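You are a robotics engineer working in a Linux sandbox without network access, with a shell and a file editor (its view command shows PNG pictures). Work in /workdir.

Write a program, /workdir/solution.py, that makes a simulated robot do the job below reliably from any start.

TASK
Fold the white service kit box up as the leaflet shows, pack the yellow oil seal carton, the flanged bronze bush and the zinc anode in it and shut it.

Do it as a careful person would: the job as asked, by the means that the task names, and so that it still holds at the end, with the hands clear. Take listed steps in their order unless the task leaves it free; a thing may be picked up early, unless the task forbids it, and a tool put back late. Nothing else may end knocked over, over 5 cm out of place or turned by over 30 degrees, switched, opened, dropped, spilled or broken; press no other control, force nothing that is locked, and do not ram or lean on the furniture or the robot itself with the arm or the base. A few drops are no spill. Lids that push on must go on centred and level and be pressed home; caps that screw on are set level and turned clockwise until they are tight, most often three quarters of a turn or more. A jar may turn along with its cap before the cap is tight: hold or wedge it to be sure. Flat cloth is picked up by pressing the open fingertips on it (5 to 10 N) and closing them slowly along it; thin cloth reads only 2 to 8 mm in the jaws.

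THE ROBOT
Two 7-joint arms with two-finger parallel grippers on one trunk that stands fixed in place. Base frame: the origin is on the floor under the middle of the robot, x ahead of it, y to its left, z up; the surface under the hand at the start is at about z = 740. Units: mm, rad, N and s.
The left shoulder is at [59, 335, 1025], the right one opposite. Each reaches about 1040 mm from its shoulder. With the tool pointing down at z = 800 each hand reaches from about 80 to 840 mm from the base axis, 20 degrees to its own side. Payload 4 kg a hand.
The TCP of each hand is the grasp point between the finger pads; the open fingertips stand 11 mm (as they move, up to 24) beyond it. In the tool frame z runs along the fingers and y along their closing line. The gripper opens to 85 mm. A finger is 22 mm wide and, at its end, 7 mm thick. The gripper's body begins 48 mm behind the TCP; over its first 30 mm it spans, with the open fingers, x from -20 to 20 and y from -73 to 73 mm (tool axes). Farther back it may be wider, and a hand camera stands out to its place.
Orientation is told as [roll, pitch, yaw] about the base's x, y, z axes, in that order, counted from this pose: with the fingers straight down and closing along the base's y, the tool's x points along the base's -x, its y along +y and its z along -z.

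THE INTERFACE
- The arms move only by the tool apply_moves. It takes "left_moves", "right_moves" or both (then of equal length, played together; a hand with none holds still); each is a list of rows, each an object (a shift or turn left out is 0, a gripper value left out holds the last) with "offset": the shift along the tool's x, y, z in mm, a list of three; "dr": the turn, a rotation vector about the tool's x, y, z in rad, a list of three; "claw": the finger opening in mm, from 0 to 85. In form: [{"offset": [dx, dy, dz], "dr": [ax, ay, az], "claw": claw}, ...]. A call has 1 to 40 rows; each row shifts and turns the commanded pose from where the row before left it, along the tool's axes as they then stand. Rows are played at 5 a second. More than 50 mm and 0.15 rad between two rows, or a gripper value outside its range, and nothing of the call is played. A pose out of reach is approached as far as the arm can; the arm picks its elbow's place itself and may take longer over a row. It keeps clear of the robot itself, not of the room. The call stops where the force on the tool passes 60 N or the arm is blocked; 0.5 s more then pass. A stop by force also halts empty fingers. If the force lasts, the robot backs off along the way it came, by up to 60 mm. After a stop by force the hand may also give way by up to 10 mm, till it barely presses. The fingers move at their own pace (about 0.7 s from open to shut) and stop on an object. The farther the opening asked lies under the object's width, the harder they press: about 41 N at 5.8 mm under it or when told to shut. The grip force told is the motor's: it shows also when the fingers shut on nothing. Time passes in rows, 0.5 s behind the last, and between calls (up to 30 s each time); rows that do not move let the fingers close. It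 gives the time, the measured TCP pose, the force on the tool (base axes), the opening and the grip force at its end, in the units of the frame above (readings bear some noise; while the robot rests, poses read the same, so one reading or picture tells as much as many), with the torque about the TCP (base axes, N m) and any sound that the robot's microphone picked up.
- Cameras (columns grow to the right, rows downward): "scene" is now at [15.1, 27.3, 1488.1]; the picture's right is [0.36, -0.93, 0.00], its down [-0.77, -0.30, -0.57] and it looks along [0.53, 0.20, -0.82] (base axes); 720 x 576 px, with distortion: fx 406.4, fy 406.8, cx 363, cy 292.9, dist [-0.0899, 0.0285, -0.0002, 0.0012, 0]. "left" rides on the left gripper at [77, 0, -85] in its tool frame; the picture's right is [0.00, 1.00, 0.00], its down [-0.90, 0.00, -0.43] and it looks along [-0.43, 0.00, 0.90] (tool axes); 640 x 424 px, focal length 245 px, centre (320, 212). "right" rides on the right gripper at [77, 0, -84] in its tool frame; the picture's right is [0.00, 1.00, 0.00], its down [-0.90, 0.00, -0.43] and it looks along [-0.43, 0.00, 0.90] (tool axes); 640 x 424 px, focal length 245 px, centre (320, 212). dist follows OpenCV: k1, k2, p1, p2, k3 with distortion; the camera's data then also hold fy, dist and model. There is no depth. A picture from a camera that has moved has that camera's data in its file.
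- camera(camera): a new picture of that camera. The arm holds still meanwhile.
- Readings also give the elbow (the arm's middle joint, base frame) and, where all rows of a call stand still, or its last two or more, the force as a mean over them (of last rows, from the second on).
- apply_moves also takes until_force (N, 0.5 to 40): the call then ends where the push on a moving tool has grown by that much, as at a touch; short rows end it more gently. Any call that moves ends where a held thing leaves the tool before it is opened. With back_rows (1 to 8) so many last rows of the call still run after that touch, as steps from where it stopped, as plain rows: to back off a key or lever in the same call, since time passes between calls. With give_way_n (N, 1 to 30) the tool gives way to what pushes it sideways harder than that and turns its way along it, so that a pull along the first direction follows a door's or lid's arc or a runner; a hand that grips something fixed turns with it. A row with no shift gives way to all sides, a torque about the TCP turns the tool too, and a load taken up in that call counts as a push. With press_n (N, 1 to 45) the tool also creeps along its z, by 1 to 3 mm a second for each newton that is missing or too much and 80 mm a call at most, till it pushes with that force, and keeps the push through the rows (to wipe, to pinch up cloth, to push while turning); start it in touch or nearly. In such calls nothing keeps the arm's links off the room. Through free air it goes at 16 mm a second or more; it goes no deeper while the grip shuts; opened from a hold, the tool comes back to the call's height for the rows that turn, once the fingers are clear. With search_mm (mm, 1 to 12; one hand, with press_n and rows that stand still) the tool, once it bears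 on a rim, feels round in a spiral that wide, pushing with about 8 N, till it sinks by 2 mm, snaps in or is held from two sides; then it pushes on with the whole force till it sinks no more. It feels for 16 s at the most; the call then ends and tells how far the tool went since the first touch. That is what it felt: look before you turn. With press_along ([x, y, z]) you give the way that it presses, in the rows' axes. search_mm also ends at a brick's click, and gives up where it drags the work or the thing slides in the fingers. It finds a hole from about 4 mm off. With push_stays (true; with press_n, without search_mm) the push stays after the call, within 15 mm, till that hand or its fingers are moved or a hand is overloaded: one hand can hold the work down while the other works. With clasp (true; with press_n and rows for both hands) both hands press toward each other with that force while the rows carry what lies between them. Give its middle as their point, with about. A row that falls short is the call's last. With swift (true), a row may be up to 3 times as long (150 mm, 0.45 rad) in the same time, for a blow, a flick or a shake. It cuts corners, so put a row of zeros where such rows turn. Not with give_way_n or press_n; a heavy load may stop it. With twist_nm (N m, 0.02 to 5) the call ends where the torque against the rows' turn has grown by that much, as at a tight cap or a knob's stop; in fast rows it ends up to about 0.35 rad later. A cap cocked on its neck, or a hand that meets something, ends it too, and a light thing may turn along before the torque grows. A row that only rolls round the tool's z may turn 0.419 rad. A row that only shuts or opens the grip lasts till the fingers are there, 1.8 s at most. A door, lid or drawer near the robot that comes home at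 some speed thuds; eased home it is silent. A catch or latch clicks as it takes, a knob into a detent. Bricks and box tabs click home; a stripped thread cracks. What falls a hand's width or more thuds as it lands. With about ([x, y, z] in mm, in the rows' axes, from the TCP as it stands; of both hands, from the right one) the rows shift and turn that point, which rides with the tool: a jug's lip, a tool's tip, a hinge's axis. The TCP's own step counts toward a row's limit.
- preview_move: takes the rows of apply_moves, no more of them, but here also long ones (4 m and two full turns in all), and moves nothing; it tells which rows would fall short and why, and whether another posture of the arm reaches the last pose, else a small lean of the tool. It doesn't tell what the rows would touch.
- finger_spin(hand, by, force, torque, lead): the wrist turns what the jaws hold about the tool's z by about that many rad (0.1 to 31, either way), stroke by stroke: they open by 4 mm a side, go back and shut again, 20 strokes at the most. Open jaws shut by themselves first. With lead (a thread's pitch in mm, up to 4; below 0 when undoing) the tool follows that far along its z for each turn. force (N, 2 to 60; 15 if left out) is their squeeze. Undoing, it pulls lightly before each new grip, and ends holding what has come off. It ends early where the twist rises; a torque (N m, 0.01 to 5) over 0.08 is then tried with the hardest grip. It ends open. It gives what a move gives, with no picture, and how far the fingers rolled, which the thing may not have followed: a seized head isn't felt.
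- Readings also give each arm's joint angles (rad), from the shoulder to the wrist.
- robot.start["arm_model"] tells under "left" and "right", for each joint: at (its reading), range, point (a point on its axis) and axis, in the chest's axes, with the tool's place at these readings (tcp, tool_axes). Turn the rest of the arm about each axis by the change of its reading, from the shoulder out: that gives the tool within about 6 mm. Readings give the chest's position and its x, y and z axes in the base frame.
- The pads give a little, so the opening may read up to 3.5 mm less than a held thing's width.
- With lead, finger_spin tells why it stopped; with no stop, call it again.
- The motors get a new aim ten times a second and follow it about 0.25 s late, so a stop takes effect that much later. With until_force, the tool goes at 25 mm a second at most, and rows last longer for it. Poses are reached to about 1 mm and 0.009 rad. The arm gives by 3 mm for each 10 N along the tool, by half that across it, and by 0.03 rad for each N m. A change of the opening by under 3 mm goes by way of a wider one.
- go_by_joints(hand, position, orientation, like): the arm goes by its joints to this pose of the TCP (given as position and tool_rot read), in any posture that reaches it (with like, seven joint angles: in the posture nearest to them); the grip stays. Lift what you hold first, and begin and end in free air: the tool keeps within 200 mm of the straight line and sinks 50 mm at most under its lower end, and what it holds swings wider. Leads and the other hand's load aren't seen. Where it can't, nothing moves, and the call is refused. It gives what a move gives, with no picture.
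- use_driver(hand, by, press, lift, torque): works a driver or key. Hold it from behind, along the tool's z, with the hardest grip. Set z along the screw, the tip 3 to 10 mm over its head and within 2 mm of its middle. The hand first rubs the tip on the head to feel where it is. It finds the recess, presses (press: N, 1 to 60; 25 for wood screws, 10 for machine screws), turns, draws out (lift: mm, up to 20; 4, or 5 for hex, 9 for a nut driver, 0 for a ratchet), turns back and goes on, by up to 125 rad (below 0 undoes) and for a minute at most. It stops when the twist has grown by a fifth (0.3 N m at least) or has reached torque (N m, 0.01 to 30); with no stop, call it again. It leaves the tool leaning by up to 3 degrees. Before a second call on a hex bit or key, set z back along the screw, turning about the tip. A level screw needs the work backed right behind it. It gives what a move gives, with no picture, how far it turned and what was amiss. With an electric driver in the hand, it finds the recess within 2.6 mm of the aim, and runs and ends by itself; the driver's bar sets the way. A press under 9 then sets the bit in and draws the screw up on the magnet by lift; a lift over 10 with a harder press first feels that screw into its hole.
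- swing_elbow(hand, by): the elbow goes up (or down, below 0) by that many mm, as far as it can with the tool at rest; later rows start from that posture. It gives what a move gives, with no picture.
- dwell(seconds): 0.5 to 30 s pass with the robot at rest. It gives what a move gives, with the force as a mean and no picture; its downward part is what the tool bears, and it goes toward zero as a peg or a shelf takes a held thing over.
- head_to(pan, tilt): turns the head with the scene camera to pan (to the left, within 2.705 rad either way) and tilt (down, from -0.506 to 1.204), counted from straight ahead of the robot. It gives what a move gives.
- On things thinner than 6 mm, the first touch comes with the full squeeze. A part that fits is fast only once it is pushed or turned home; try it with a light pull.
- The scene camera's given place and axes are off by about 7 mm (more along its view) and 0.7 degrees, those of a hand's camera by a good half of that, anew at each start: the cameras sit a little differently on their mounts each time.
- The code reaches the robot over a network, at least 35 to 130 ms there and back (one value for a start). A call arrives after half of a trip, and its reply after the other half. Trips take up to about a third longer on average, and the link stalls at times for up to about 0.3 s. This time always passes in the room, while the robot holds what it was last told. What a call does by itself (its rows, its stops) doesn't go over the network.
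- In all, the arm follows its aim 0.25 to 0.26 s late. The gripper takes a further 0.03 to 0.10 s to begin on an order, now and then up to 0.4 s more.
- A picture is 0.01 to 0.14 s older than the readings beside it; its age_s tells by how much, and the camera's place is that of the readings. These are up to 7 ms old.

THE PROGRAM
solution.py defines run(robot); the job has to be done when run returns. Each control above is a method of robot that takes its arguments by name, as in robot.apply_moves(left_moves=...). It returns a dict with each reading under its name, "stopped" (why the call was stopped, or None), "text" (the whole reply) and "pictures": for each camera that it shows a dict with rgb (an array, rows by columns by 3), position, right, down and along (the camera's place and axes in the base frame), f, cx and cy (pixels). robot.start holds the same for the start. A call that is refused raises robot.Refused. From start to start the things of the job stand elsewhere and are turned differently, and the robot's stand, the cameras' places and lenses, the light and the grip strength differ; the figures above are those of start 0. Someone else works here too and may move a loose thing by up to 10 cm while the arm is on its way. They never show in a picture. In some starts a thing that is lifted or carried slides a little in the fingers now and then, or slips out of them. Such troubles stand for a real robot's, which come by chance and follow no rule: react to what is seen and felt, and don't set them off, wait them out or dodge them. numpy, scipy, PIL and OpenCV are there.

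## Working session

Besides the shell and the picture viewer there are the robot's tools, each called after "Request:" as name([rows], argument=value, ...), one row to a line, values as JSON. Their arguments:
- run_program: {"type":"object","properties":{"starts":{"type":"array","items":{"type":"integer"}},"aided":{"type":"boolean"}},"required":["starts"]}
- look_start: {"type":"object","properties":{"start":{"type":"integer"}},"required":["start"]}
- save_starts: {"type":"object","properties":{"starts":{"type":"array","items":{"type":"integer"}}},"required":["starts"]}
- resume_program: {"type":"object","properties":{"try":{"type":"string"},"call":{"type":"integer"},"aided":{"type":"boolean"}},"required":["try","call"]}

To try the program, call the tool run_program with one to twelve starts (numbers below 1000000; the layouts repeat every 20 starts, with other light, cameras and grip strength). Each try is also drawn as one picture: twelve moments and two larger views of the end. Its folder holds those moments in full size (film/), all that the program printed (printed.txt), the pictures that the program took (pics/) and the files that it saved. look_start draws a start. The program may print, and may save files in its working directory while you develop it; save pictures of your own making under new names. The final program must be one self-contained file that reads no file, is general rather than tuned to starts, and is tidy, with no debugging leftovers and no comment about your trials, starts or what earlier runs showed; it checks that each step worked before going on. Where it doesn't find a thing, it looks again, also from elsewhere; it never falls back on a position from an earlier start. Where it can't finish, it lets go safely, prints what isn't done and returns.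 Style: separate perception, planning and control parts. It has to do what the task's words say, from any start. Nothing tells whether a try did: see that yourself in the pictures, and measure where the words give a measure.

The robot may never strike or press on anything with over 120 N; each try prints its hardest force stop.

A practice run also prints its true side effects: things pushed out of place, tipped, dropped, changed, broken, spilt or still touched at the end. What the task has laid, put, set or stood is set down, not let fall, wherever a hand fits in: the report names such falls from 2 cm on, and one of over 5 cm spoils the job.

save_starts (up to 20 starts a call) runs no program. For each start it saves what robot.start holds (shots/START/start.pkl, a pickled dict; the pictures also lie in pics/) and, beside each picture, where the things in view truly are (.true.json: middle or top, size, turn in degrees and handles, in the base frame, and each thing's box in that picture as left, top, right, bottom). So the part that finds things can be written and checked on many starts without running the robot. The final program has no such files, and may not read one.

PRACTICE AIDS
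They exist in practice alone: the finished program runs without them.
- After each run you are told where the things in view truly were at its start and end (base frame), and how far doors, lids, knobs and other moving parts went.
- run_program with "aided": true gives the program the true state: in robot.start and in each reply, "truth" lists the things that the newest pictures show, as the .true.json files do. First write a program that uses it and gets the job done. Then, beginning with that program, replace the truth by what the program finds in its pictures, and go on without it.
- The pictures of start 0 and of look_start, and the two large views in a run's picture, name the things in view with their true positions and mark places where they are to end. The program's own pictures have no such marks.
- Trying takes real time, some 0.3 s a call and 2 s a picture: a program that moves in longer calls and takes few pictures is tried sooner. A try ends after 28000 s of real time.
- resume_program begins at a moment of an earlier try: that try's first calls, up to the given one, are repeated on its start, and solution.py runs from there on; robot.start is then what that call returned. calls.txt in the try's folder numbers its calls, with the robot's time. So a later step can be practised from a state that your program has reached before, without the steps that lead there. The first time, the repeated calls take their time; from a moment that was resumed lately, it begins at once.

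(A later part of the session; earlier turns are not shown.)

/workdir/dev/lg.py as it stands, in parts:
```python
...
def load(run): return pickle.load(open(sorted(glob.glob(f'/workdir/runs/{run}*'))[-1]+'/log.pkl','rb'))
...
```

```bash
cd /workdir; awk '/^== roll/{n++} n==1' runs/042_start4/trace.txt | cut -c1-200 | head -45
```

```text
== roll the front wall over and lock it
108 190s let_go:1384 |l [2 46 19] e[1 0 2] P[0 0 0] w0 box(480,150,1)
109 191s let_go:1384 |l [1 45 74] e[0 -1 2] P[1 0 0] w0 
110 194s travel:1362 |l [-21 30 72] e[-1 0 0] P[0 0 0] w0 |r [-139 -115 71] e[1 1 -1] P[1 0 0] w0 
   st 130 [-0.7 -0.8 -0.4]   
114 196s bear_down:1374 |l [-21 30 14] e[0 0 -1] P[0 0 0] w0 
115 197s bear_down:1376 |l [-20 30 5] e[4 -1 14] P[-2 -1 -26] w0 
116 198s bear_down:1376 |l [-20 30 5] e[4 0 18] P[1 -3 -38] w0 
   st 91 [-0.4  0.1 -0.2]   
120 201s lift_front:1509 |r [-141 -114 10] e[-1 2 0] P[0 -1 -1] w0 
121 202s lift_front:1510 |r [-140 -107 0] e[0 -7 -1] P[1 9 0] w0 
122 205s lift_front:1513 |r [-117 -106 56] e[0 -8 -2] P[3 8 0] w0 WT=5 IW=3 FW=43
123 207s lift_front:1514 |r [-177 -124 73] e[-1 -2 1] P[0 1 0] w0 WT=1 IW=1 FW=15
124 208s let_go:1384 |l [-21 31 20] e[0 0 0] P[0 -1 -1] w0 
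125 209s let_go:1384 |l [-20 31 25] e[0 0 0] P[0 0 0] w0 
126 210s lift_front:1516 |l [28 36 25] e[0 1 0] P[0 1 0] w0 
   st 110 [-1.1  0.5 -0.1]  FW=14/15 
130 213s bear_down:1374 |l [28 35 15] e[-1 0 0] P[0 0 0] w0 
131 214s bear_down:1376 |l [27 35 5] e[4 -1 14] P[2 -3 -29] w0 
132 215s bear_down:1376 |l [27 35 4] e[8 -3 17] P[-2 1 -31] w0 
   st 89 [-1.2  0.4  0. ]   
136 217s pin:1367 |r [-176 -122 73] e[0 0 1] P[1 -1 0] w0 
137 219s roll_front:1527 |r [-176 -19 4] e[1 1 0] P[0 0 -1] w0 
138 222s roll_front:1528 |r [-74 -19 69] e[0 1 -2] P[1 0 0] w0 WT=6 IW=5 FW=87 RFE=89
139 228s roll_front:1529 |r [-34 -20 59] e[0 1 2] P[2 0 -4] w0 LFE=117 WT=50 IW=10 FW=96 LS=74 RFE=117 RS=75
140 235s roll_front:1530 |r [-52 -19 24] e[3 2 14] P[2 3 -21] w40 LFE=102 WT=63 FW=88 LS=80 RFE=102 RS=81
141 236s roll_front:1531 |r [-56 -18 24] e[4 1 12] P[0 3 -18] w40 LFE=96 WT=67 IW=12 FW=83 RFE=96
142 240s roll_front:1535 |r [-59 -18 22] e[2 1 11] P[3 4 -18] w40 LFE=93 WT=73 FW=79 RFE=93
143 243s roll_front:1535 |r [-59 -18 22] e[2 2 11] P[1 2 -14] w40 IW=9
144 246s roll_front:1535 |r [-59 -18 22] e[2 2 11] P[2 2 -14] w40 WT=76 LS=83 RS=83
145 249s roll_front:1535 |r [-58 -18 22] e[3 2 11] P[0 2 -15] w40 
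146 251s roll_front:1536 |r [-62 -18 6] e[2 7 12] P[-2 -7 -12] w47 LFE=88 WT=95 IW=12 FW=72 LS=90 RFE=88 RS=90
147 258s roll_front:1539 |r [-61 -19 13] e[-1 1 2] P[-1 -2 -2] w43 WT=91 IW=7 FW=75 LS=88 RS=88
148 259s roll_front:1541 |r [-60 -22 51] e[1 -2 -22] P[0 -1 -4] w32 stopped in row 2 (right hand): the held thing left the tool; the commanded pose is now the measured one WT=87 FW=44 LS=83 RS=83
149 261s roll_front:1541 |l [28 36 4] e[8 -2 17] P[-4 0 -29] w0 |r [-63 -21 75] e[-2 -1 3] P[3 1 -4] w6 WT=53 IW=-1 FW=63
150 263s roll_front:1542 |r [-71 -21 28] e[-6 4 3] P[7 -2 -4] w7 WT=136 IW=4 FW=2
151 264s roll_front:1542 |r [-67 -21 21] e[7 8 17] P[-7 -8 -17] w7 WT=146 FW=-0
152 265s roll_front:1542 |r [-68 -27 5] e[5 2 9] P[-2 -1 -10] w0 LFE=110 WT=154 IW=26 RFE=110
153 266s roll_front:1542 |r [-68 -26 5] e[7 6 22] P[-2 1 -29] w0 
154 267s roll_front:1543 |r [-67 -26 23] e[1 1 3] P[1 1 -2] w0 stopped in row 3 (right hand): the held thing left the tool; the commanded pose is now the measured one LFE=104 WT=140 IW=15 FW=12 LS=78 
155 268s roll_front:1543 |l [27 36 4] e[7 -2 17] P[-2 0 -32] w0 |r [-67 -26 22] e[1 1 2] P[0 -1 -3] w0 
156 270s roll_front:1543 |r [-60 -128 70] e[0 2 -2] P[0 -1 1] w0 LFE=88 WT=84 IW=10 FW=21 RFE=87
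   st 139 [-0.6  0.1  0.1]  FW=20/21 WT=76/84 IW=24/10 BADANGLE
!! Try 1 to roll the front wall over and lock it: the front wall stands at only 21 degrees.
160 278s withdraw:1404 |l [27 36 134] e[1 -1 -1] P[0 -1 1] w0 |r [-61 -126 199] e[-1 1 -1] P[1 0 0] w0 
```

```bash
cd /workdir; cat > /tmp/q.py <<'E'
import pickle,numpy as np
np.set_printoptions(precision=2,suppress=True,linewidth=200)
for s in range(20):
    st=pickle.load(open(f'shots/{s}/start.pkl','rb'))
    print(s,*[(np.array(st[h+'_joint angles']),np.round(st[h+'_tool_rot'][2],1)) for h in ('left','right')])
print(st['arm_model']['left']['range'])
for r in ('042_start15','042_start4'):
  L=pickle.load(open(f'runs/{r}/log.pkl','rb')); print(np.array(L[0]['left_joint angles']),np.array(L[0]['right_joint angles']))
E
python3 /tmp/q.py | sed 's/array//g; s/np.float64//g; s/, */,/g'; awk '/^== roll/{exit} /^== fold up the right/{on=1} on' runs/042_start4/trace.txt | grep -v 'bear_down\|let_go\|travel' | cut -c1-170
```

```text
0 (([-0.15,0.37,-0.53,1.44,0.18,1.38,2.76]),(0.0)) (([-0.07,0.57,-0.72,1.39,0.37,1.32,2.48]),(0.0))
1 (([-0.14,0.47,-0.69,1.39,0.3 ,1.39,2.6 ]),(0.0)) (([-0.34,0.52,-0.99,1.38,0.43,1.47,2.51]),(0.0))
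2 (([-0.56,0.46,-1.04,1.58,0.41,1.33,2.61]),(0.0)) (([-0.49,0.55,-1.2 ,1.38,0.5 ,1.54,2.48]),(0.0))
3 (([ 0.23,0.38,-0.43,1.44,0.16,1.36,2.48]),(0.0)) (([-0.7 ,0.55,-1.09,1.62,0.5 ,1.29,2.67]),(0.0))
4 (([-0.07,0.27,-0.64,1.49,0.16,1.43,2.57]),(0.0)) (([-0.67,0.61,-1.4 ,1.51,0.6 ,1.52,2.41]),(0.0))
5 (([-0.41,0.38,-0.85,1.43,0.29,1.45,2.7 ]),(0.0)) (([-0.04,0.36,-0.72,1.46,0.24,1.41,2.45]),(0.0))
6 (([-0.08,0.49,-0.62,1.4 ,0.29,1.34,2.59]),(0.0)) (([-0.52,0.57,-1.08,1.4 ,0.5 ,1.46,2.6 ]),(0.0))
7 (([-0.  ,0.33,-0.64,1.5 ,0.2 ,1.38,2.5 ]),(0.0)) (([-0.77,0.58,-1.34,1.49,0.56,1.51,2.58]),(0.0))
8 (([ 0.03,0.51,-0.49,1.44,0.24,1.25,2.6 ]),(0.0)) (([-0.5 ,0.74,-1.09,1.41,0.65,1.38,2.54]),(0.0))
9 (([-0.48,0.58,-1.21,1.44,0.55,1.48,2.43]),(0.0)) (([ 0.15,0.62,-0.51,1.31,0.3 ,1.29,2.48]),(0.0))
10 (([ 0.41,0.44,0.97,1.42,-0.36,1.46,-2.59]),(0.0)) (([ 0.36,0.49,-0.38,1.46,0.19,1.22,2.38]),(0.0))
11 (([-0.02,0.29,-0.59,1.51,0.16,1.39,2.55]),(0.0)) (([-0.53,0.39,-1.25,1.56,0.37,1.46,2.4 ]),(0.0))
12 (([-0.48,0.63,-0.89,1.44,0.5 ,1.31,2.69]),(0.0)) (([ 0.26,0.36,-0.39,1.39,0.14,1.42,2.5 ]),(0.0))
13 (([-0.06,0.29,-0.64,1.53,0.18,1.38,2.54]),(0.0)) (([-0.77,0.56,-1.44,1.49,0.56,1.57,2.49]),(0.0))
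14 (([-0.15,0.53,-0.76,1.43,0.37,1.32,2.52]),(0.0)) (([-0.15,0.56,-0.81,1.39,0.41,1.36,2.48]),(0.0))
15 (([ 0.11,0.35,-0.54,1.45,0.18,1.4 ,2.49]),(0.0)) (([-0.18,0.31,-0.81,1.51,0.23,1.41,2.5 ]),(0.0))
16 (([ 0.75,0.51,1.23,1.58,-0.49,1.4 ,-2.62]),(0.0)) (([ 0.41,0.4 ,-0.27,1.26,0.1 ,1.5 ,2.48]),(0.0))
17 (([-0.1 ,0.43,-0.57,1.41,0.23,1.37,2.67]),(0.0)) (([-0.18,0.56,-0.81,1.45,0.41,1.3 ,2.49]),(0.0))
18 (([ 0.13,0.38,-0.55,1.48,0.2 ,1.33,2.45]),(0.0)) (([-0.41,0.49,-0.9 ,1.61,0.41,1.23,2.57]),(0.0))
19 (([-0.17,0.46,-0.61,1.58,0.28,1.19,2.65]),(0.0)) (([-0.49,0.45,-0.98,1.51,0.37,1.38,2.62]),(0.0))
[[-3.05433,3.05433],[-2.19911,2.19911],[-3.05433,3.05433],[0.03491,2.53073],[-3.05433,3.05433],[-2.04204,2.04204],[-3.05433,3.05433]]
[-0.33  0.12  0.12  1.72 -0.02  1.31  0.46] [-0.55  0.12 -0.13  1.71  0.02  1.3   0.41]
[-0.44  0.12  0.    1.72  0.    1.3   0.45] [-1.02  0.17 -0.68  1.7   0.1   1.31  0.33]
== fold up the right side
   st 218 [ 0.2 -0.1 -0.6]   
   st 181 [ 0.3 -0.1 -0.7]   
34 50s lift_edge:1459 |r [-2 -163 11] e[-2 -3 -1] P[0 0 -1] w0 
35 52s lift_edge:1460 |r [0 -149 0] e[1 -10 -2] P[2 12 -5] w0 
36 56s lift_edge:1463 |r [0 -133 32] e[3 -10 3] P[1 18 -13] w0 RS=49
37 57s lift_edge:1465 |r [0 -161 41] e[0 1 -2] P[0 0 0] w0 RS=20
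38 58s fold:1477 |r [-2 -162 2] e[-1 1 -2] P[0 0 0] w0 
39 63s fold:1478 |r [-1 -83 21] e[1 -2 5] P[3 5 -10] w0 RFE=-8 RS=139 RBE=-8
40 69s fold:1479 |l [-2 45 2] e[6 2 19] P[-1 -1 -36] w0 |r [-1 -82 21] e[1 -2 4] P[1 5 -7] w0 RFE=-15 RS=142 RBE=-15
41 72s fold:1480 |r [1 -163 74] e[1 -1 2] P[0 0 0] w0 RFE=-1 RS=83 RBE=-1
   st 142 [-0.2  0.2 -0.6]  RS=82/83 
== fold up the left side
   st 247 [-0.4 -0.7 -0.5]   
   st 194 [-0.1 -1.  -0.3]   
56 86s lift_edge:1459 |l [-1 161 13] e[-1 2 1] P[0 0 0] w0 
57 87s lift_edge:1460 |l [3 150 0] e[3 9 0] P[2 -13 -5] w0 
58 90s lift_edge:1463 |l [3 129 35] e[5 7 6] P[-3 -10 -10] w0 LS=58
59 92s lift_edge:1465 |l [3 162 44] e[3 -1 1] P[1 0 0] w0 LS=25
60 93s fold:1477 |l [1 164 2] e[1 1 -2] P[0 0 0] w0 
61 98s fold:1478 |l [0 83 22] e[2 3 6] P[1 -6 -8] w0 LFE=-8 LS=139 LBE=-8
62 104s fold:1479 |l [0 81 21] e[2 1 5] P[1 -4 -6] w0 |r [-1 -45 2] e[6 5 23] P[2 2 -34] w0 LFE=-15 LS=141 LBE=-15
63 107s fold:1480 |l [0 162 72] e[0 0 0] P[0 0 0] w0 LFE=-0 LS=83 LBE=-0
   st 142 [-0.8  1.  -0.5]  LS=85/83 
== fold in the left ears
67 110s pin:1367 |l [98 137 72] e[2 -1 0] P[0 0 0] w0 
68 111s fold_ears:1491 |l [96 138 10] e[-1 0 1] P[1 0 0] w0 
69 118s fold_ears:1492 |l [32 75 8] e[0 -1 0] P[0 0 0] w0 LS=77 LBE=158
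70 120s fold_ears:1494 |l [90 81 72] e[-2 3 0] P[0 1 0] w0 LBE=89
71 122s pin:1367 |l [-96 138 72] e[1 -1 0] P[1 0 0] w0 
72 124s fold_ears:1491 |l [-97 138 10] e[0 0 1] P[0 -1 1] w0 
73 131s fold_ears:1492 |l [-32 74 9] e[0 -1 0] P[0 1 0] w0 LFE=156
74 133s fold_ears:1494 |l [-92 77 74] e[0 -1 2] P[0 0 -1] w0 LFE=88
75 135s pin:1367 |l [-2 138 69] e[-2 -1 -3] P[0 1 0] w0 
76 136s fold_ears:1497 |l [0 140 31] e[0 -1 0] P[0 0 0] w0 
77 138s fold_ears:1498 |l [2 113 32] e[2 3 0] P[1 -4 -1] w0 LS=92
78 139s fold_ears:1499 |l [2 142 71] e[2 2 -1] P[0 0 0] w0 LS=83
   st 169 [-0.8  0.  -0.3]  LS=84/83 LBE=90/89 LFE=86/88 
== fold in the right ears
   st 268 [-1.5 -0.1 -0.5]   
   st 201 [-1.9  0.2 -0.6]   
94 155s fold_ears:1491 |r [95 -137 8] e[-1 1 -1] P[0 0 0] w0 
95 162s fold_ears:1492 |r [33 -75 9] e[1 1 0] P[-1 1 0] w0 RS=78 RBE=156
96 165s fold_ears:1494 |r [95 -77 73] e[3 1 1] P[0 1 0] w0 RBE=88
97 167s pin:1367 |r [-98 -139 72] e[-2 -1 0] P[0 -1 -1] w0 
98 168s fold_ears:1491 |r [-97 -140 7] e[0 -1 -2] P[0 -1 -1] w0 
99 175s fold_ears:1492 |r [-31 -76 10] e[1 0 1] P[0 0 0] w0 RFE=154
100 177s fold_ears:1494 |r [-90 -78 69] e[2 0 -3] P[1 -1 0] w0 RFE=87
101 178s pin:1367 |r [0 -141 72] e[0 -1 0] P[0 0 0] w0 
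102 179s fold_ears:1497 |r [0 -140 31] e[0 0 0] P[-1 0 0] w0 
103 181s fold_ears:1498 |r [1 -115 33] e[1 -5 1] P[1 7 -3] w0 RS=92
104 183s fold_ears:1499 |r [0 -140 73] e[0 0 1] P[0 -1 0] w0 RS=83
   st 141 [-1.6 -1.2 -0.4]  RS=83/83 RBE=88/88 RFE=86/87 
```

```bash
cd /workdir; ls; wc -l src/*; cat src/a_model.py
```

```text
dev
pics
runs
shots
solution.py
src
src_041
start0
  202 src/a_model.py
  376 src/b_see.py
  486 src/c_plan.py
  187 src/d_control.py
  462 src/e_job.py
 1713 total
"""Folds the roll-end service kit box, packs three parts in it and shuts it.

The file has five parts: the model of the box, perception, planning, control and the job.
Lengths are in mm, forces in N and angles in degrees. The box's own frame has its origin on
the bench under the middle of the floor, U towards the lid, V to the left and Z up.
"""
import itertools
import re
from collections.abc import Callable
from contextlib import suppress
from dataclasses import dataclass, replace
from functools import cached_property, partial

import cv2
import numpy as np
from scipy.ndimage import map_coordinates
from scipy.spatial.transform import Rotation

# ======================================================================================
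# Model
# ======================================================================================

U, V, Z = np.eye(3)
HANDS = ("left", "right")
SIDE = {"left": 1, "right": -1}
OTHER = {"left": "right", "right": "left"}

BENCH_Z = 740.0
CARD = 2.6
HALF = CARD / 2
FLOOR_U, FLOOR_V = 64.1, 101.6
WALL, WALL_TOP, INNER_WALL = 43.1, 7.0, 42.0
EAR_U = 60.6
LID, LID_V, WING, FLAP = 117.6, 97.0, 34.5, 35.2
LID_U = FLOOR_U + WALL
FLAP_U = LID_U + LID
RIDGE_U = -FLOOR_U + WALL_TOP / 2
RIM_Z = WALL + CARD


def vec(*values):
    return np.array(values, float)


def turn(vector):
    """Rotation matrix for a rotation vector given in degrees."""
    return cv2.Rodrigues(np.radians(np.asarray(vector, float)))[0]


def swung(out, angle):
    """Direction and inner normal of a panel that lay along `out` and is folded by `angle`."""
    c, s = np.cos(np.radians(angle)), np.sin(np.radians(angle))
    return c * out + s * Z, c * Z - s * out


def wrapped(angle, period=360.0):
    return (angle + period / 2) % period - period / 2


@dataclass(frozen=True)
class Place:
    """A frame that lies on the bench."""
    x: float = 0.0
    y: float = 0.0
    yaw: float = 0.0

    @property
    def axes(self):
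        return turn(self.yaw * Z)

    def world(self, points):
        return np.asarray(points, float) @ self.axes.T + (self.x, self.y, BENCH_Z)

    def local(self, points):
        return (np.asarray(points, float) - (self.x, self.y, BENCH_Z)) @ self.axes

    def towards(self, other, share):
        return Place(self.x + share * (other.x - self.x), self.y + share * (other.y - self.y),
                     self.yaw + share * wrapped(other.yaw - self.yaw))

    def distance(self, other):
        return float(np.hypot(other.x - self.x, other.y - self.y))

    def near(self, other, distance, angle):
        return self.distance(other) < distance and abs(wrapped(other.yaw - self.yaw)) < angle


BASE = Place()


@dataclass(frozen=True)
class Panel:
    """A stiff piece of the blank. Its outline starts and ends on the crease to its parent."""
    parent: str
    out: np.ndarray
    outline: np.ndarray


def _panel(parent, out, start, profile, centre=0.0):
    """`profile` lists (distance from the crease, position along it) for each corner."""
    along = V if out[0] else U
    corners = [(start + depth) * out + (centre + place) * along + HALF * Z for depth, place in profile]
    return Panel(parent, out, np.array(corners))


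def _strip(depth, half, far_half=None):
    far_half = far_half or half
    return [(0, -half), (depth, -far_half), (depth, far_half), (0, half)]


def _blank():
    panels = {
        "floor": _panel("", U, -FLOOR_U, _strip(2 * FLOOR_U, FLOOR_V)),
        "front wall": _panel("floor", -U, FLOOR_U, _strip(WALL, 102.5)),
        "wall top": _panel("front wall", -U, LID_U, _strip(WALL_TOP, 98)),
        "inner wall": _panel("wall top", -U, LID_U + WALL_TOP, _strip(INNER_WALL, 98, 96)),
        "back wall": _panel("floor", U, FLOOR_U, _strip(WALL, 101)),
        "lid": _panel("back wall", U, LID_U, _strip(LID, LID_V)),
        "flap": _panel("lid", U, FLAP_U, _strip(FLAP, 92, 82)),
    }
    wing = [(0, 6.6), (6, 7.6), (14, 13), (21, 20.6), (28, 31.4), (WING, 46), (WING, 98), (0, 110)]
    for hand, s in SIDE.items():
        side = f"{hand} side"
        panels[side] = _panel("floor", s * V, FLOOR_V, _strip(WALL, EAR_U))
        for end, out, length in (("front", -U, 55.4), ("back", U, 49.4)):
            ear = [(0, 104), (length, 104), (length, 133), (length - 18, 143), (0, 143)]
            panels[f"{hand} {end} ear"] = _panel(side, out, EAR_U, [(d, s * v) for d, v in ear])
        panels[f"{hand} wing"] = _panel("lid", s * V, LID_V, wing, LID_U)
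    return panels


PANELS = _blank()
FLAT = {name: 0.0 for name in PANELS if name != "floor"}


def fold_up(shape):
    """Rotation and shift of every panel in the box's frame, given the angle of every crease."""
    moves = {"floor": (np.eye(3), np.zeros(3))}
    for name, panel in PANELS.items():
        if panel.parent:
            rotation, shift = moves[panel.parent]
            crease = panel.outline[0]
            own = turn(shape[name] * vec(panel.out[1], -panel.out[0], 0))
            moves[name] = rotation @ own, rotation @ (crease - own @ crease) + shift
    return moves


def slab(name, moves):
    """Corners of both faces of a folded panel."""
    rotation, shift = moves[name]
    outline = PANELS[name].outline
    return np.vstack([outline + HALF * Z, outline - HALF * Z]) @ rotation.T + shift


@dataclass(frozen=True)
class Box:
    """Where the box stands and how far each crease is folded."""
    place: Place
    shape: dict

    def folded(self, angles):
        return replace(self, shape={**self.shape, **angles})

    @cached_property
    def solids(self):
        moves = fold_up(self.shape)
        return [slab(name, moves) for name in PANELS]


@dataclass(frozen=True)
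class Part:
    """A thing to pack. Its colour is a range each of hue, saturation and brightness (bench = 1),
    and its solids are the pieces of it that show that colour."""
    name: str
    colour: tuple
    solids: tuple
    grip: float
    symmetry: int
    spot: tuple


def _block(length, width, height):
    return np.array(list(itertools.product((-length / 2, length / 2), (-width / 2, width / 2), (CARD, CARD + height))))


def _cylinder(diameter, height):
    return np.array([turn(angle * Z) @ (diameter / 2, 0, z) for angle in range(0, 360, 20) for z in (CARD, CARD + height)])


PARTS = (
    Part("oil seal carton", ((33, 66), (0.25, 2), (0.5, 9)), (_block(54, 54, 18),), 54, 90, (2, 58)),
    Part("bronze bush", ((5, 33), (0.25, 2), (0.35, 9)), (_cylinder(41, 4), _cylinder(32, 22)), 32, 15, (16, -5)),
    Part("zinc anode", ((160, 270), (0.025, 0.18), (0.45, 1.9)), (_block(55, 29, 18)[1::2],), 30, 180, (-12, -52)),
)
TRAY_COLOUR = ((195, 250), (0.25, 2), (0.1, 9))
BENCH_COLOUR = np.array([0.82, 1.0, 0.91])


class Setback(Exception):
    """A step did not go as planned."""
```

```bash
cd /workdir; cat src/c_plan.py
```

```text
# ======================================================================================
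# Planning
# ======================================================================================

SHOULDER = {hand: vec(60, 335 * s, 1025) for hand, s in SIDE.items()}
WRIST = 333.0
FINGERTIPS = np.array([[x, y, z] for x in (-11, 11) for y, z in ((-6, 0), (6, 0), (-11.5, 6), (11.5, 6))], float)
NO_PUSH = np.zeros(3)
CLEAR_Z = 72.0


@dataclass(frozen=True)
class Stance:
    """How a hand is turned: its spin about the vertical and the wrist's lean to the back and left."""
    spin: float
    back: float = 0.0
    left: float = 0.0

    @property
    def axes(self):
        return turn(self.back * V) @ turn(-self.left * U) @ turn(self.spin * Z)

    def extent(self, direction):
        """How far the closed fingertips stand out from their middle in this direction."""
        return float(np.max(FINGERTIPS @ self.axes.T @ direction))

    def at(self, tip, opening=0.0, push=NO_PUSH, claw=None):
        return Pose(np.asarray(tip, float), self.axes, opening, push, opening if claw is None else claw)

    def against(self, point, direction, force):
        """Closed fingertips pressing on a face at `point`."""
        return self.at(point - direction * self.extent(direction), push=force * direction)


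@dataclass(frozen=True)
class Pose:
    """The middle between the fingertips, the hand's turn, the gap of the fingers and their push."""
    tip: np.ndarray
    axes: np.ndarray
    opening: float
    push: np.ndarray
    claw: float

    def shifted(self, by):
        return replace(self, tip=self.tip + by, push=NO_PUSH)

    def raised_to(self, z):
        return self.shifted(Z * max(0.0, z - self.tip[2]))

    def pushing(self, push):
        return replace(self, push=push)

    def opened(self, claw):
        """The same place for the hand's body, with the fingers told another gap."""
        return replace(self, claw=min(85.0, claw))

    def moved(self, own_frame, frame):
        """This pose, given in its own frame, as seen in another."""
        rotation = frame.axes.T @ own_frame.axes
        return replace(self, tip=frame.local(own_frame.world(self.tip)), axes=rotation @ self.axes, push=rotation @ self.push)


def upright(hand):
    return Stance(180 * SIDE[hand])


def parked(hand, spin=None, z=130.0, opening=0.0):
    """Beside the box and out of the scene camera's view of it."""
    return Stance(180 * SIDE[hand] if spin is None else spin).at((40, 215 * SIDE[hand], z), opening)


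def aside(hand):
    """In the base frame, out of the scene camera's view of the bench."""
    return upright(hand).at((380, 480 * SIDE[hand], 300), 85)


def survey_poses(place):
    """Poses in the base frame from which each hand's camera sees the blank from two opposite sides."""
    middle = np.clip(BASE.local(place.world(50 * U)), (400, 90, 170), (500, 170, 170))
    return [{"left": Stance(270).at(middle + 130 * V, 85), "right": Stance(-270).at(middle - 130 * V, 85)},
            {"left": Stance(90).at(middle + 20 * V, 85), "right": Stance(-180).at(middle - 260 * V, 85)},
            {"left": Stance(180).at(middle + 260 * V, 85), "right": Stance(-90).at(middle - 20 * V, 85)}]


# ---- Where to work and how to get the box there ----

BENCH_MIDDLE = Place(480, 50)
EASIEST = Place(420, 140)


def reach_margin(hand, tips):
    distance = np.linalg.norm(tips + WRIST * Z - SHOULDER[hand], axis=-1)
    return np.minimum(distance - 245, 725 - distance)


def filled(*corners, spacing=25.0):
    """Points that cover a shape which is symmetric about U, given the corners of its left half."""
    us, vs = np.array(corners, float).T
    stations = np.union1d(us, np.arange(us[0], us[-1], spacing))
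    return np.array([(u, across, 0) for u, v in zip(stations, np.interp(stations, us, vs))
                     for across in np.linspace(-v, v, int(2 * v / spacing) + 2)])


@dataclass(frozen=True, eq=False)
class Stage:
    """What some steps need of the box's place: free room, points within each arm's reach, and
    so much bench in front of the floor."""
    room: np.ndarray
    reaches: dict
    support: float

    def merit(self, bench, xs, ys, yaw):
        def spread(points):
            return Place(0, 0, yaw).world(points) + np.stack([xs, ys, 0 * xs], axis=-1)[..., None, :]

        room = bench.clearance(spread(self.room)).min(axis=-1)
        support = spread([(-FLOOR_U - self.support, v, 0) for v in (-FLOOR_V, FLOOR_V)])[..., 0].min(axis=-1) - bench.edge
        reach = np.min([reach_margin(hand, spread([(u, v, 0) for u, v in tips])).min(axis=-1)
                        for hand, tips in self.reaches.items()], axis=0)
        return (np.interp(room, [0, 1, 10, 30], [-150, -30, 0, 6]) + np.interp(support, [-80, -15, 0, 20], [-300, -40, 0, 4])
                + np.interp(reach, [-100, 0, 25, 70], [-300, -30, 0, 8])
                - 0.02 * np.hypot(xs - EASIEST.x, ys - EASIEST.y) - 0.4 * abs(yaw) - 3 * max(0, abs(yaw) - 16))

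    def best_place(self, bench):
        xs, ys = (grid.ravel() for grid in np.meshgrid(np.arange(300.0, 541, 5), np.arange(0.0, 381, 10)))
        options = []
        for yaw in range(-15, 16, 5):
            merit = self.merit(bench, xs, ys, yaw)
            best = int(np.argmax(merit))
            options.append((merit[best], Place(xs[best], ys[best], yaw)))
        return max(options, key=lambda option: option[0])[1]

    def loss(self, bench, place, best):
        return self.merit(bench, *vec(best.x, best.y), best.yaw) - self.merit(bench, *vec(place.x, place.y), place.yaw)


WALL_STAGE = Stage(filled((-195, 135), (-110, 160), (-20, 180), (20, 180), (110, 160), (205, 138), (264, 86)),
                   {"left": [(-96, 134), (96, 134), (0, 165), (96, 60)],
                    "right": [(-187, -20), (-140, -120), (96, -134), (96, -60), (0, -165)]}, 20)
LID_STAGE = Stage(filled((-80, 125), (60, 130), (140, 168), (205, 168), (270, 100), (312, 65)),
                  {"left": [(286, 15), (177, 150), (-100, 15)], "right": [(177, -150), (177, -70), (2, 58), (-146, -184)]}, 10)
PACK_STAGE = Stage(filled((-80, 125), (200, 125), (250, 60)),
                   {"left": [(230, 15), (-100, 15)], "right": [(115, -130), (2, 58), (-146, -184)]}, 10)


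@dataclass(frozen=True)
class Clasp:
    """Two opposite edges between which the closed hands can slide the box, as long as its
    creases lie within the given angles."""
    middle: np.ndarray
    axis: np.ndarray
    half_span: float
    creases: dict

    def suits(self, shape):
        return all(low < shape[name] < high for name, (low, high) in self.creases.items())

    def pose(self, hand, gap=0.0, force=0.0):
        outwards = SIDE[hand] * self.axis
        return upright(hand).at(self.middle + (self.half_span + gap) * outwards, push=-force * outwards)

    def usable(self, bench, places):
        usable = np.ones(len(places), bool)
        for hand in HANDS:
            tips = np.array([place.world(self.pose(hand, 4).tip) for place in places])
            camera_sticks_out = SIDE[hand] * self.axis[0] > 0
            usable &= (reach_margin(hand, tips) > 5) & (bench.clearance(tips) > (32 if camera_sticks_out else 14))
            usable &= (tips[:, 0] > bench.edge + 8) | (self.middle[2] > 10)
        return usable


def _lying(*names):
    return dict.fromkeys(names, (-8, 8))


CLASPS = (
    *(Clasp(vec(u, 0, -1), V, FLOOR_V + WALL + 6, _lying("left side", "right side")) for u in (0, 40, -40)),
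    Clasp(vec(-20, 0, 28), V, FLOOR_V + HALF + 11.5, {"inner wall": (75, 110)}),
    Clasp(vec(177, 0, -1), V, LID_V + WING + 6, _lying("left wing", "right wing", "back wall")),
    Clasp(vec(52, 0, -1), U, 208 + 11, _lying("front wall", "back wall", "flap")),
)


def next_stroke(bench, box, goal):
    """The clasp and the places with which to begin the best way to `goal`. Such a way slides to
    where there is room to turn, turns and slides on, and may change its clasp between."""
    clasps = [clasp for clasp in CLASPS if clasp.suits(box.shape)]
    outline = BASE.local(Rim.placed(replace(box, place=BASE), RIM.points[::4], RIM.owners[::4]))

    def route(x, y):
        stops = [box.place, Place(x, y, box.place.yaw), Place(x, y, goal.yaw), goal]
        places = stops[:1]
        for a, b in zip(stops, stops[1:]):
            count = int(np.ceil(max(a.distance(b) / 14, abs(wrapped(b.yaw - a.yaw)) / 4)))
            places += [a.towards(b, (index + 1) / count) for index in range(count)]
        return places

    def rated(places):
        usable = np.array([clasp.usable(bench, places) for clasp in clasps])
        strokes, done = [], 0
        while (runs := np.cumprod(usable[:, done:], axis=1).sum(axis=1)).max() > 1:
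            strokes.append((clasps[np.argmax(runs)], places[done:done + runs.max()]))
            done += runs.max() - 1
        room = bench.clearance(np.array([place.world(outline) for place in places])).min(axis=1)
        inside = np.array([place.x for place in places]) - bench.edge
        cost = (len(places) + 8 * len(strokes) + 20 * (len(places) - 1 - done)
                + np.interp(room, [0, 6, 20], [40, 4, 0]).sum() + 2 * np.maximum(50 - inside, 0).sum())
        return cost, strokes

    turning_spots = [(box.place.x, box.place.y)] + [(goal.x + dx, goal.y + dy) for dx in range(-60, 91, 30) for dy in range(-90, 121, 30)]
    ways = [way for way in (rated(route(x, y)) for x, y in turning_spots if clasps) if way[1]]
    if not ways:
        raise Setback("the box offers no edges to slide it by")
    return min(ways, key=lambda way: way[0])[1][0]


# ---- Sides, wings and flap ----

@dataclass(frozen=True)
class Hold:
    """A hand that pins the box to the bench and leans against the other hand's push."""
    hand: str
    spot: tuple
    stance: Stance
    push: np.ndarray

    @property
    def pose(self):
        return self.stance.against(vec(*self.spot, CARD), -Z, 0)


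@dataclass(frozen=True)
class Fold:
    """A panel that a closed hand lifts off the bench by its edge and then bends past upright, so
    that it springs back to its `rest`: the least angle that will do, and the usual one."""
    panel: str
    hand: str
    hinge: np.ndarray
    out: np.ndarray
    depth: float
    stiffness: float
    edge_push: float
    overbend: float
    last_push: float
    rest: tuple
    hold: Hold
    viewpoint: tuple

    @property
    def stance(self):
        return upright(self.hand)

    @property
    def flank(self):
        """Half the width of the fingertips towards the panel: at their end and farther up."""
        return (11.0, 11.0) if self.out[0] else (6.0, 11.5)

    def outside(self, gap, z):
        return self.stance.at((self.hinge + self.out * (self.depth + self.flank[0] + gap)) * (1, 1, 0) + Z * z)

    def on_edge(self, angle, extra=0.0):
        along, normal = swung(self.out, angle)
        tip = self.hinge + (self.depth - extra) * along - HALF * (normal if angle else 1.8 * Z) + self.flank[0] * self.out
        return self.stance.at(tip, push=self.stiffness * min(1, angle / 15) * normal - self.edge_push * along)

    def lift(self, extra):
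        return [self.on_edge(angle, extra) for angle in np.arange(0, 61, 5)]

    def behind(self, angle, force, preload=0.0):
        along, normal = swung(self.out, angle)
        overlap = np.interp(angle, [90, 130], [0.3, 0.18]) * self.depth
        tip = self.hinge + self.flank[1] * self.out - HALF * normal
        if angle <= 90:
            tip = tip + self.depth * along - overlap * Z
        else:
            tip = tip + (self.depth - overlap) * along
            tip = tip - normal * ((tip - self.hinge) @ normal + HALF + self.stance.extent(normal))
        return self.stance.at(np.maximum(tip, (-np.inf, -np.inf, 2)), push=force * normal - preload * along)

    def bend(self, top):
        return [self.behind(angle, np.interp(angle, [18, 32, 130, 146], [0, self.stiffness, self.stiffness, self.last_push]),
                            np.interp(angle, [25, 60], [2 * self.stiffness - 6, 0]))
                for angle in np.linspace(18, top, 20)]

    def let_go(self, top):
        unloaded = self.behind(top, 0)
        away = unloaded.shifted(14 * self.out + 28 * Z)
        return [unloaded, away, away.raised_to(CLEAR_Z), self.stance.at(self.viewpoint)]


def side_fold(hand):
    s = SIDE[hand]
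    hold = Hold(OTHER[hand], (0, -45 * s), Stance(-180 * s, left=-12 * s), 4 * s * V - 36 * Z)
    return Fold(f"{hand} side", hand, vec(0, s * FLOOR_V, HALF), s * V, WALL, 3.6, 16, 144, 11, (74, 84), hold, (0, 162 * s, CLEAR_Z))


def wing_fold(hand):
    s = SIDE[hand]
    hold = Hold(OTHER[hand], (172, -45 * s), Stance(-180 * s, left=-12 * s), 4 * s * V - 36 * Z)
    return Fold(f"{hand} wing", hand, vec(177, s * LID_V, HALF), s * V, WING, 4.2, 16, 152, 5, (85, 91), hold, (177, 150 * s, CLEAR_Z))


FLAP_FOLD = Fold("flap", "left", vec(FLAP_U, 15, HALF), U, FLAP, 7.0, 20, 100, 7, (44, 58),
                 Hold("right", (165, -20), Stance(-270, left=-25), 6 * U - 40 * Z), (215, 110, 85))


# ---- Ears ----

def ear_push(hand, end, angle):
    """The fingertips low against the outer face of an ear that is swung in by `angle`."""
    s, f = SIDE[hand], {"front": -1, "back": 1}[end]
    c, n = np.cos(np.radians(angle)), np.sin(np.radians(angle))
    along, normal = f * c * U - s * n * V, -f * n * U - s * c * V
    stance = Stance(180 * s, left=s * np.interp(angle, [50, 100], [6, 0]))
    return stance.against(vec(f * EAR_U, s * 102.2, 9) + 36 * along - HALF * normal, normal, 1.4)


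def ear_paths(hand, end, top):
    """The way down beside the ear, the way that bends it and the way out again."""
    bend = [ear_push(hand, end, angle) for angle in np.linspace(0, top, 16)]
    beside = bend[0].shifted(24 * SIDE[hand] * V)
    back = [ear_push(hand, end, angle).pushing(NO_PUSH) for angle in (135, 110, 85, 62)]
    return [beside.raised_to(CLEAR_Z), beside], bend + bend[-1:] * 14, back + [back[-1].raised_to(CLEAR_Z)]


def side_nudge(hand):
    """Sets a side upright again after its ears have levered it outwards."""
    fold = side_fold(hand)
    outside = fold.stance.at(140 * fold.out + 31 * Z)
    return ([outside.raised_to(CLEAR_Z), outside], [fold.behind(angle, 2) for angle in np.linspace(60, 95, 4)],
            [outside, outside.raised_to(CLEAR_Z)])


# ---- The front wall, which rolls over the ears and locks into the floor ----

ROLLER = Stance(-270)
FRONT_HINGE = vec(-FLOOR_U, -20, HALF)
FRONT_LIFT_HOLD = Hold("left", (-20, 30), Stance(180, 15, 12), -4 * V - 36 * Z)
FRONT_ROLL_HOLD = Hold("left", (28, 35), Stance(180, 15, 12), -4 * U - 33 * Z)


def front_edge(angle, extra=0.0):
    """The fingertips against the right edge of the front's strip, lifting it by friction."""
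    along, normal = swung(-U, angle)
    tip = vec(-FLOOR_U, -108 + extra, HALF) + 76 * along - HALF * (normal if angle else 1.8 * Z)
    return ROLLER.at(tip, push=13 * V + 3.5 * min(1, angle / 15) * normal)


def front_round():
    """From the lifted edge to a place beside the strip, and from there down to its free end."""
    clear = front_edge(45).shifted(-14 * V)
    end = FRONT_HINGE - 112 * U
    return [clear, ROLLER.at((end[0], clear.tip[1], CLEAR_Z))], [ROLLER.at(end + z * Z) for z in (CLEAR_Z, 2)]


def front_raise():
    poses = []
    for angle in np.linspace(10, 90, 13):
        along, normal = swung(-U, angle)
        tip = FRONT_HINGE + 91 * along - HALF * normal - 11.5 * U - np.interp(angle, [40, 80], [14, 22]) * Z
        poses.append(ROLLER.at(np.maximum(tip, (-np.inf, -np.inf, 2)),
                               push=3.2 * normal - np.interp(angle, [30, 65], [7, 0]) * along))
    return poses


def on_inner_wall(wall, top, inner, distance):
    """A point on the inner wall's outer face and its inward normal, for these three crease angles."""
    point = FRONT_HINGE
    for length, angle in ((WALL, wall), (WALL_TOP, wall + top), (distance, wall + top + inner)):
        along, normal = swung(-U, angle)
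        point = point + length * along
    return point - HALF * normal, normal


def front_tip_over():
    """Bends the strip over the ears, lets the wall ease back off them and bends it again."""
    stages = [(90, top, 10, np.interp(top, [0, 75], [20, 30]), 7) for top in np.linspace(5, 75, 8)]
    stages += [(82, 55, 7, 30, 3), (72, 45, 5, 30, 1.5), (78, 55, 7, 30, 3.5), (84, 68, 10, 30, 5)]
    return [ROLLER.against(*on_inner_wall(*stage[:4]), stage[4]) for stage in stages]


def front_roll_in():
    """Opens the hand on the strip; one finger then backs the wall while the other swings the strip in."""
    def straddling(wall, top, inner, distance, force, opening=None, outer=None):
        point, normal = on_inner_wall(wall, top, inner, distance)
        point = point + Z * 6 * np.tan(np.radians(max(0, 180 - wall - top - inner)))
        opening = opening or point[0] - outer
        return ROLLER.at(point - U * opening / 2, opening, force * normal[2] * Z)

    poses = [straddling(84, 68, 10, 30, 5, opening) for opening in (6, 12, 18, 24, 30, 36, 42, 48, 48, 48, 48)]
    poses += [straddling(85, 80, 12, 32, 6, 52), straddling(85, 90, 12, 35, 7, 54), straddling(87, 95, 17, 36, 7, outer=-72)]
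    for inner, force in ((28, 8), (40, 8), (52, 7), (62, 5)):
        poses += [straddling(89, 96, inner, 37, force, outer=-66)] * 4
    return poses


def front_pinch(tilt=0.0, push=NO_PUSH):
    """Both walls between the fingers, tilted about the front wall's foot."""
    stance = Stance(-270, back=tilt)
    tip = FRONT_HINGE + turn(tilt * V) @ vec(WALL_TOP / 2, 0, 8)
    return stance.at(tip, 10, push, claw=0)


def on_ridge(stance, v):
    return stance.against(vec(RIDGE_U, v, RIM_Z), -Z, 0)


# ---- The lid ----

LID_RAISE_HOLD = Hold("right", (-20, -25), Stance(-15, -15, -20), -25 * Z)
RIDGE_STANCE = Stance(-15, -15, -20)
BLOCKER = Stance(-180, 6, -25)
LID_LOOKOUTS = {"left": Stance(270).at((80, 200, 190), 85), "right": Stance(-90, 0, -25).at((-20, -215, 110), 85)}


def on_lid(wall, lid, distance):
    """A point on the lid's outer face and its inward normal."""
    along, normal = swung(U, wall + lid)
    return vec(FLOOR_U, 0, HALF) + WALL * swung(U, wall)[0] + distance * along - HALF * normal, normal


def flap_grip(wall, opening=0.0, pull=0.0, back_off=0.0):
    """The fingers round the standing flap while the back wall is raised by `wall`."""
    point, normal = on_lid(wall, 0, LID + pull)
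    stance = Stance(270, back=-np.interp(wall, [15, 80], [0, 35]))
    return stance.at(point + HALF * normal + 20 * V + stance.axes @ Z * (13 + back_off), opening)


def lid_push(wall, lid, inset, opening, tilt=0.0, force=1.5):
    """The far finger on the lid, `inset` from the flap's crease; the near one in front of the flap."""
    point, normal = on_lid(wall, lid, LID - inset)
    point = point + U * inset * max(0.0, normal[2])
    return Stance(270, back=-tilt).at(point + 15 * V - turn(-tilt * V) @ U * opening / 2, opening, force * normal)


def lid_tuck():
    """The near finger draws the flap in behind the front wall, and the far one lowers the lid."""
    stages = [(66, 24, 3, 1), (66, 32, 6, 3), (66, 40, 9, 5), (66, 46, 10, 7), (70, 45, 10, 7), (74, 44, 10, 7), (78, 43, 10, 7)]
    poses = []
    for lid, inset, tilt, force in stages:
        pose = lid_push(90, lid, inset, 46, tilt)
        poses += [pose.pushing(pose.push + force * U)] * 2
    return poses, [back_block(force) for *_, force in stages for _ in range(2)]


def back_block(force=0.0):
    return BLOCKER.against(vec(FLOOR_U + HALF + 1.5, 10, 22), -U, force)




# ---- The parts ----

GRASP_Z = 10.0
HOVER_Z = 85.0
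PACKER = Stance(-90)


def grasp_pose(part, place, obstacles):
    """The right hand shut on a part, turned so that its fingers keep clear of these points and
    leant where the arm would not reach; all in the base frame."""
    tip = vec(place.x, place.y, GRASP_Z)
    span = SHOULDER["right"][:2] - tip[:2]
    length = np.linalg.norm(span)
    lean = np.degrees(np.arcsin(np.clip((length - np.clip(length, 275, 685)) / WRIST, -0.35, 0.35))) * span / length

    def merit(spin):
        fingers = tip[:2] + np.outer((1, -1), turn(spin * Z)[:2, 1]) * (part.grip / 2 + 15)
        room = np.linalg.norm(fingers[:, None] - obstacles[:, :2], axis=-1).min()
        return min(room, 35) - 0.03 * abs(spin + 90)

    spins = wrapped(place.yaw + np.arange(0, 180, part.symmetry) + 90, 180) - 90
    return Stance(max(spins, key=merit), *lean).at(tip, part.grip, claw=0)


def carry_path(part, grasp):
    """Up, round the open lid and over the walls to the part's spot."""
    u, v, _ = grasp.tip
    stops = [(0, np.copysign(215, v))] * (u > 40 and abs(v) > FLOOR_V) + [part.spot]
    return [grasp.raised_to(CLEAR_Z)] + [PACKER.at((*stop, CLEAR_Z), part.grip, claw=0) for stop in stops]


def lies_inside(part, place, box):
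    """Whether a part at `place` stands on the box's floor."""
    u, v, _ = box.place.local(place.world(np.zeros(3)))
    return abs(u) < FLOOR_U - part.grip / 2 + 4 and abs(v) < FLOOR_V - part.grip / 2 + 4
```

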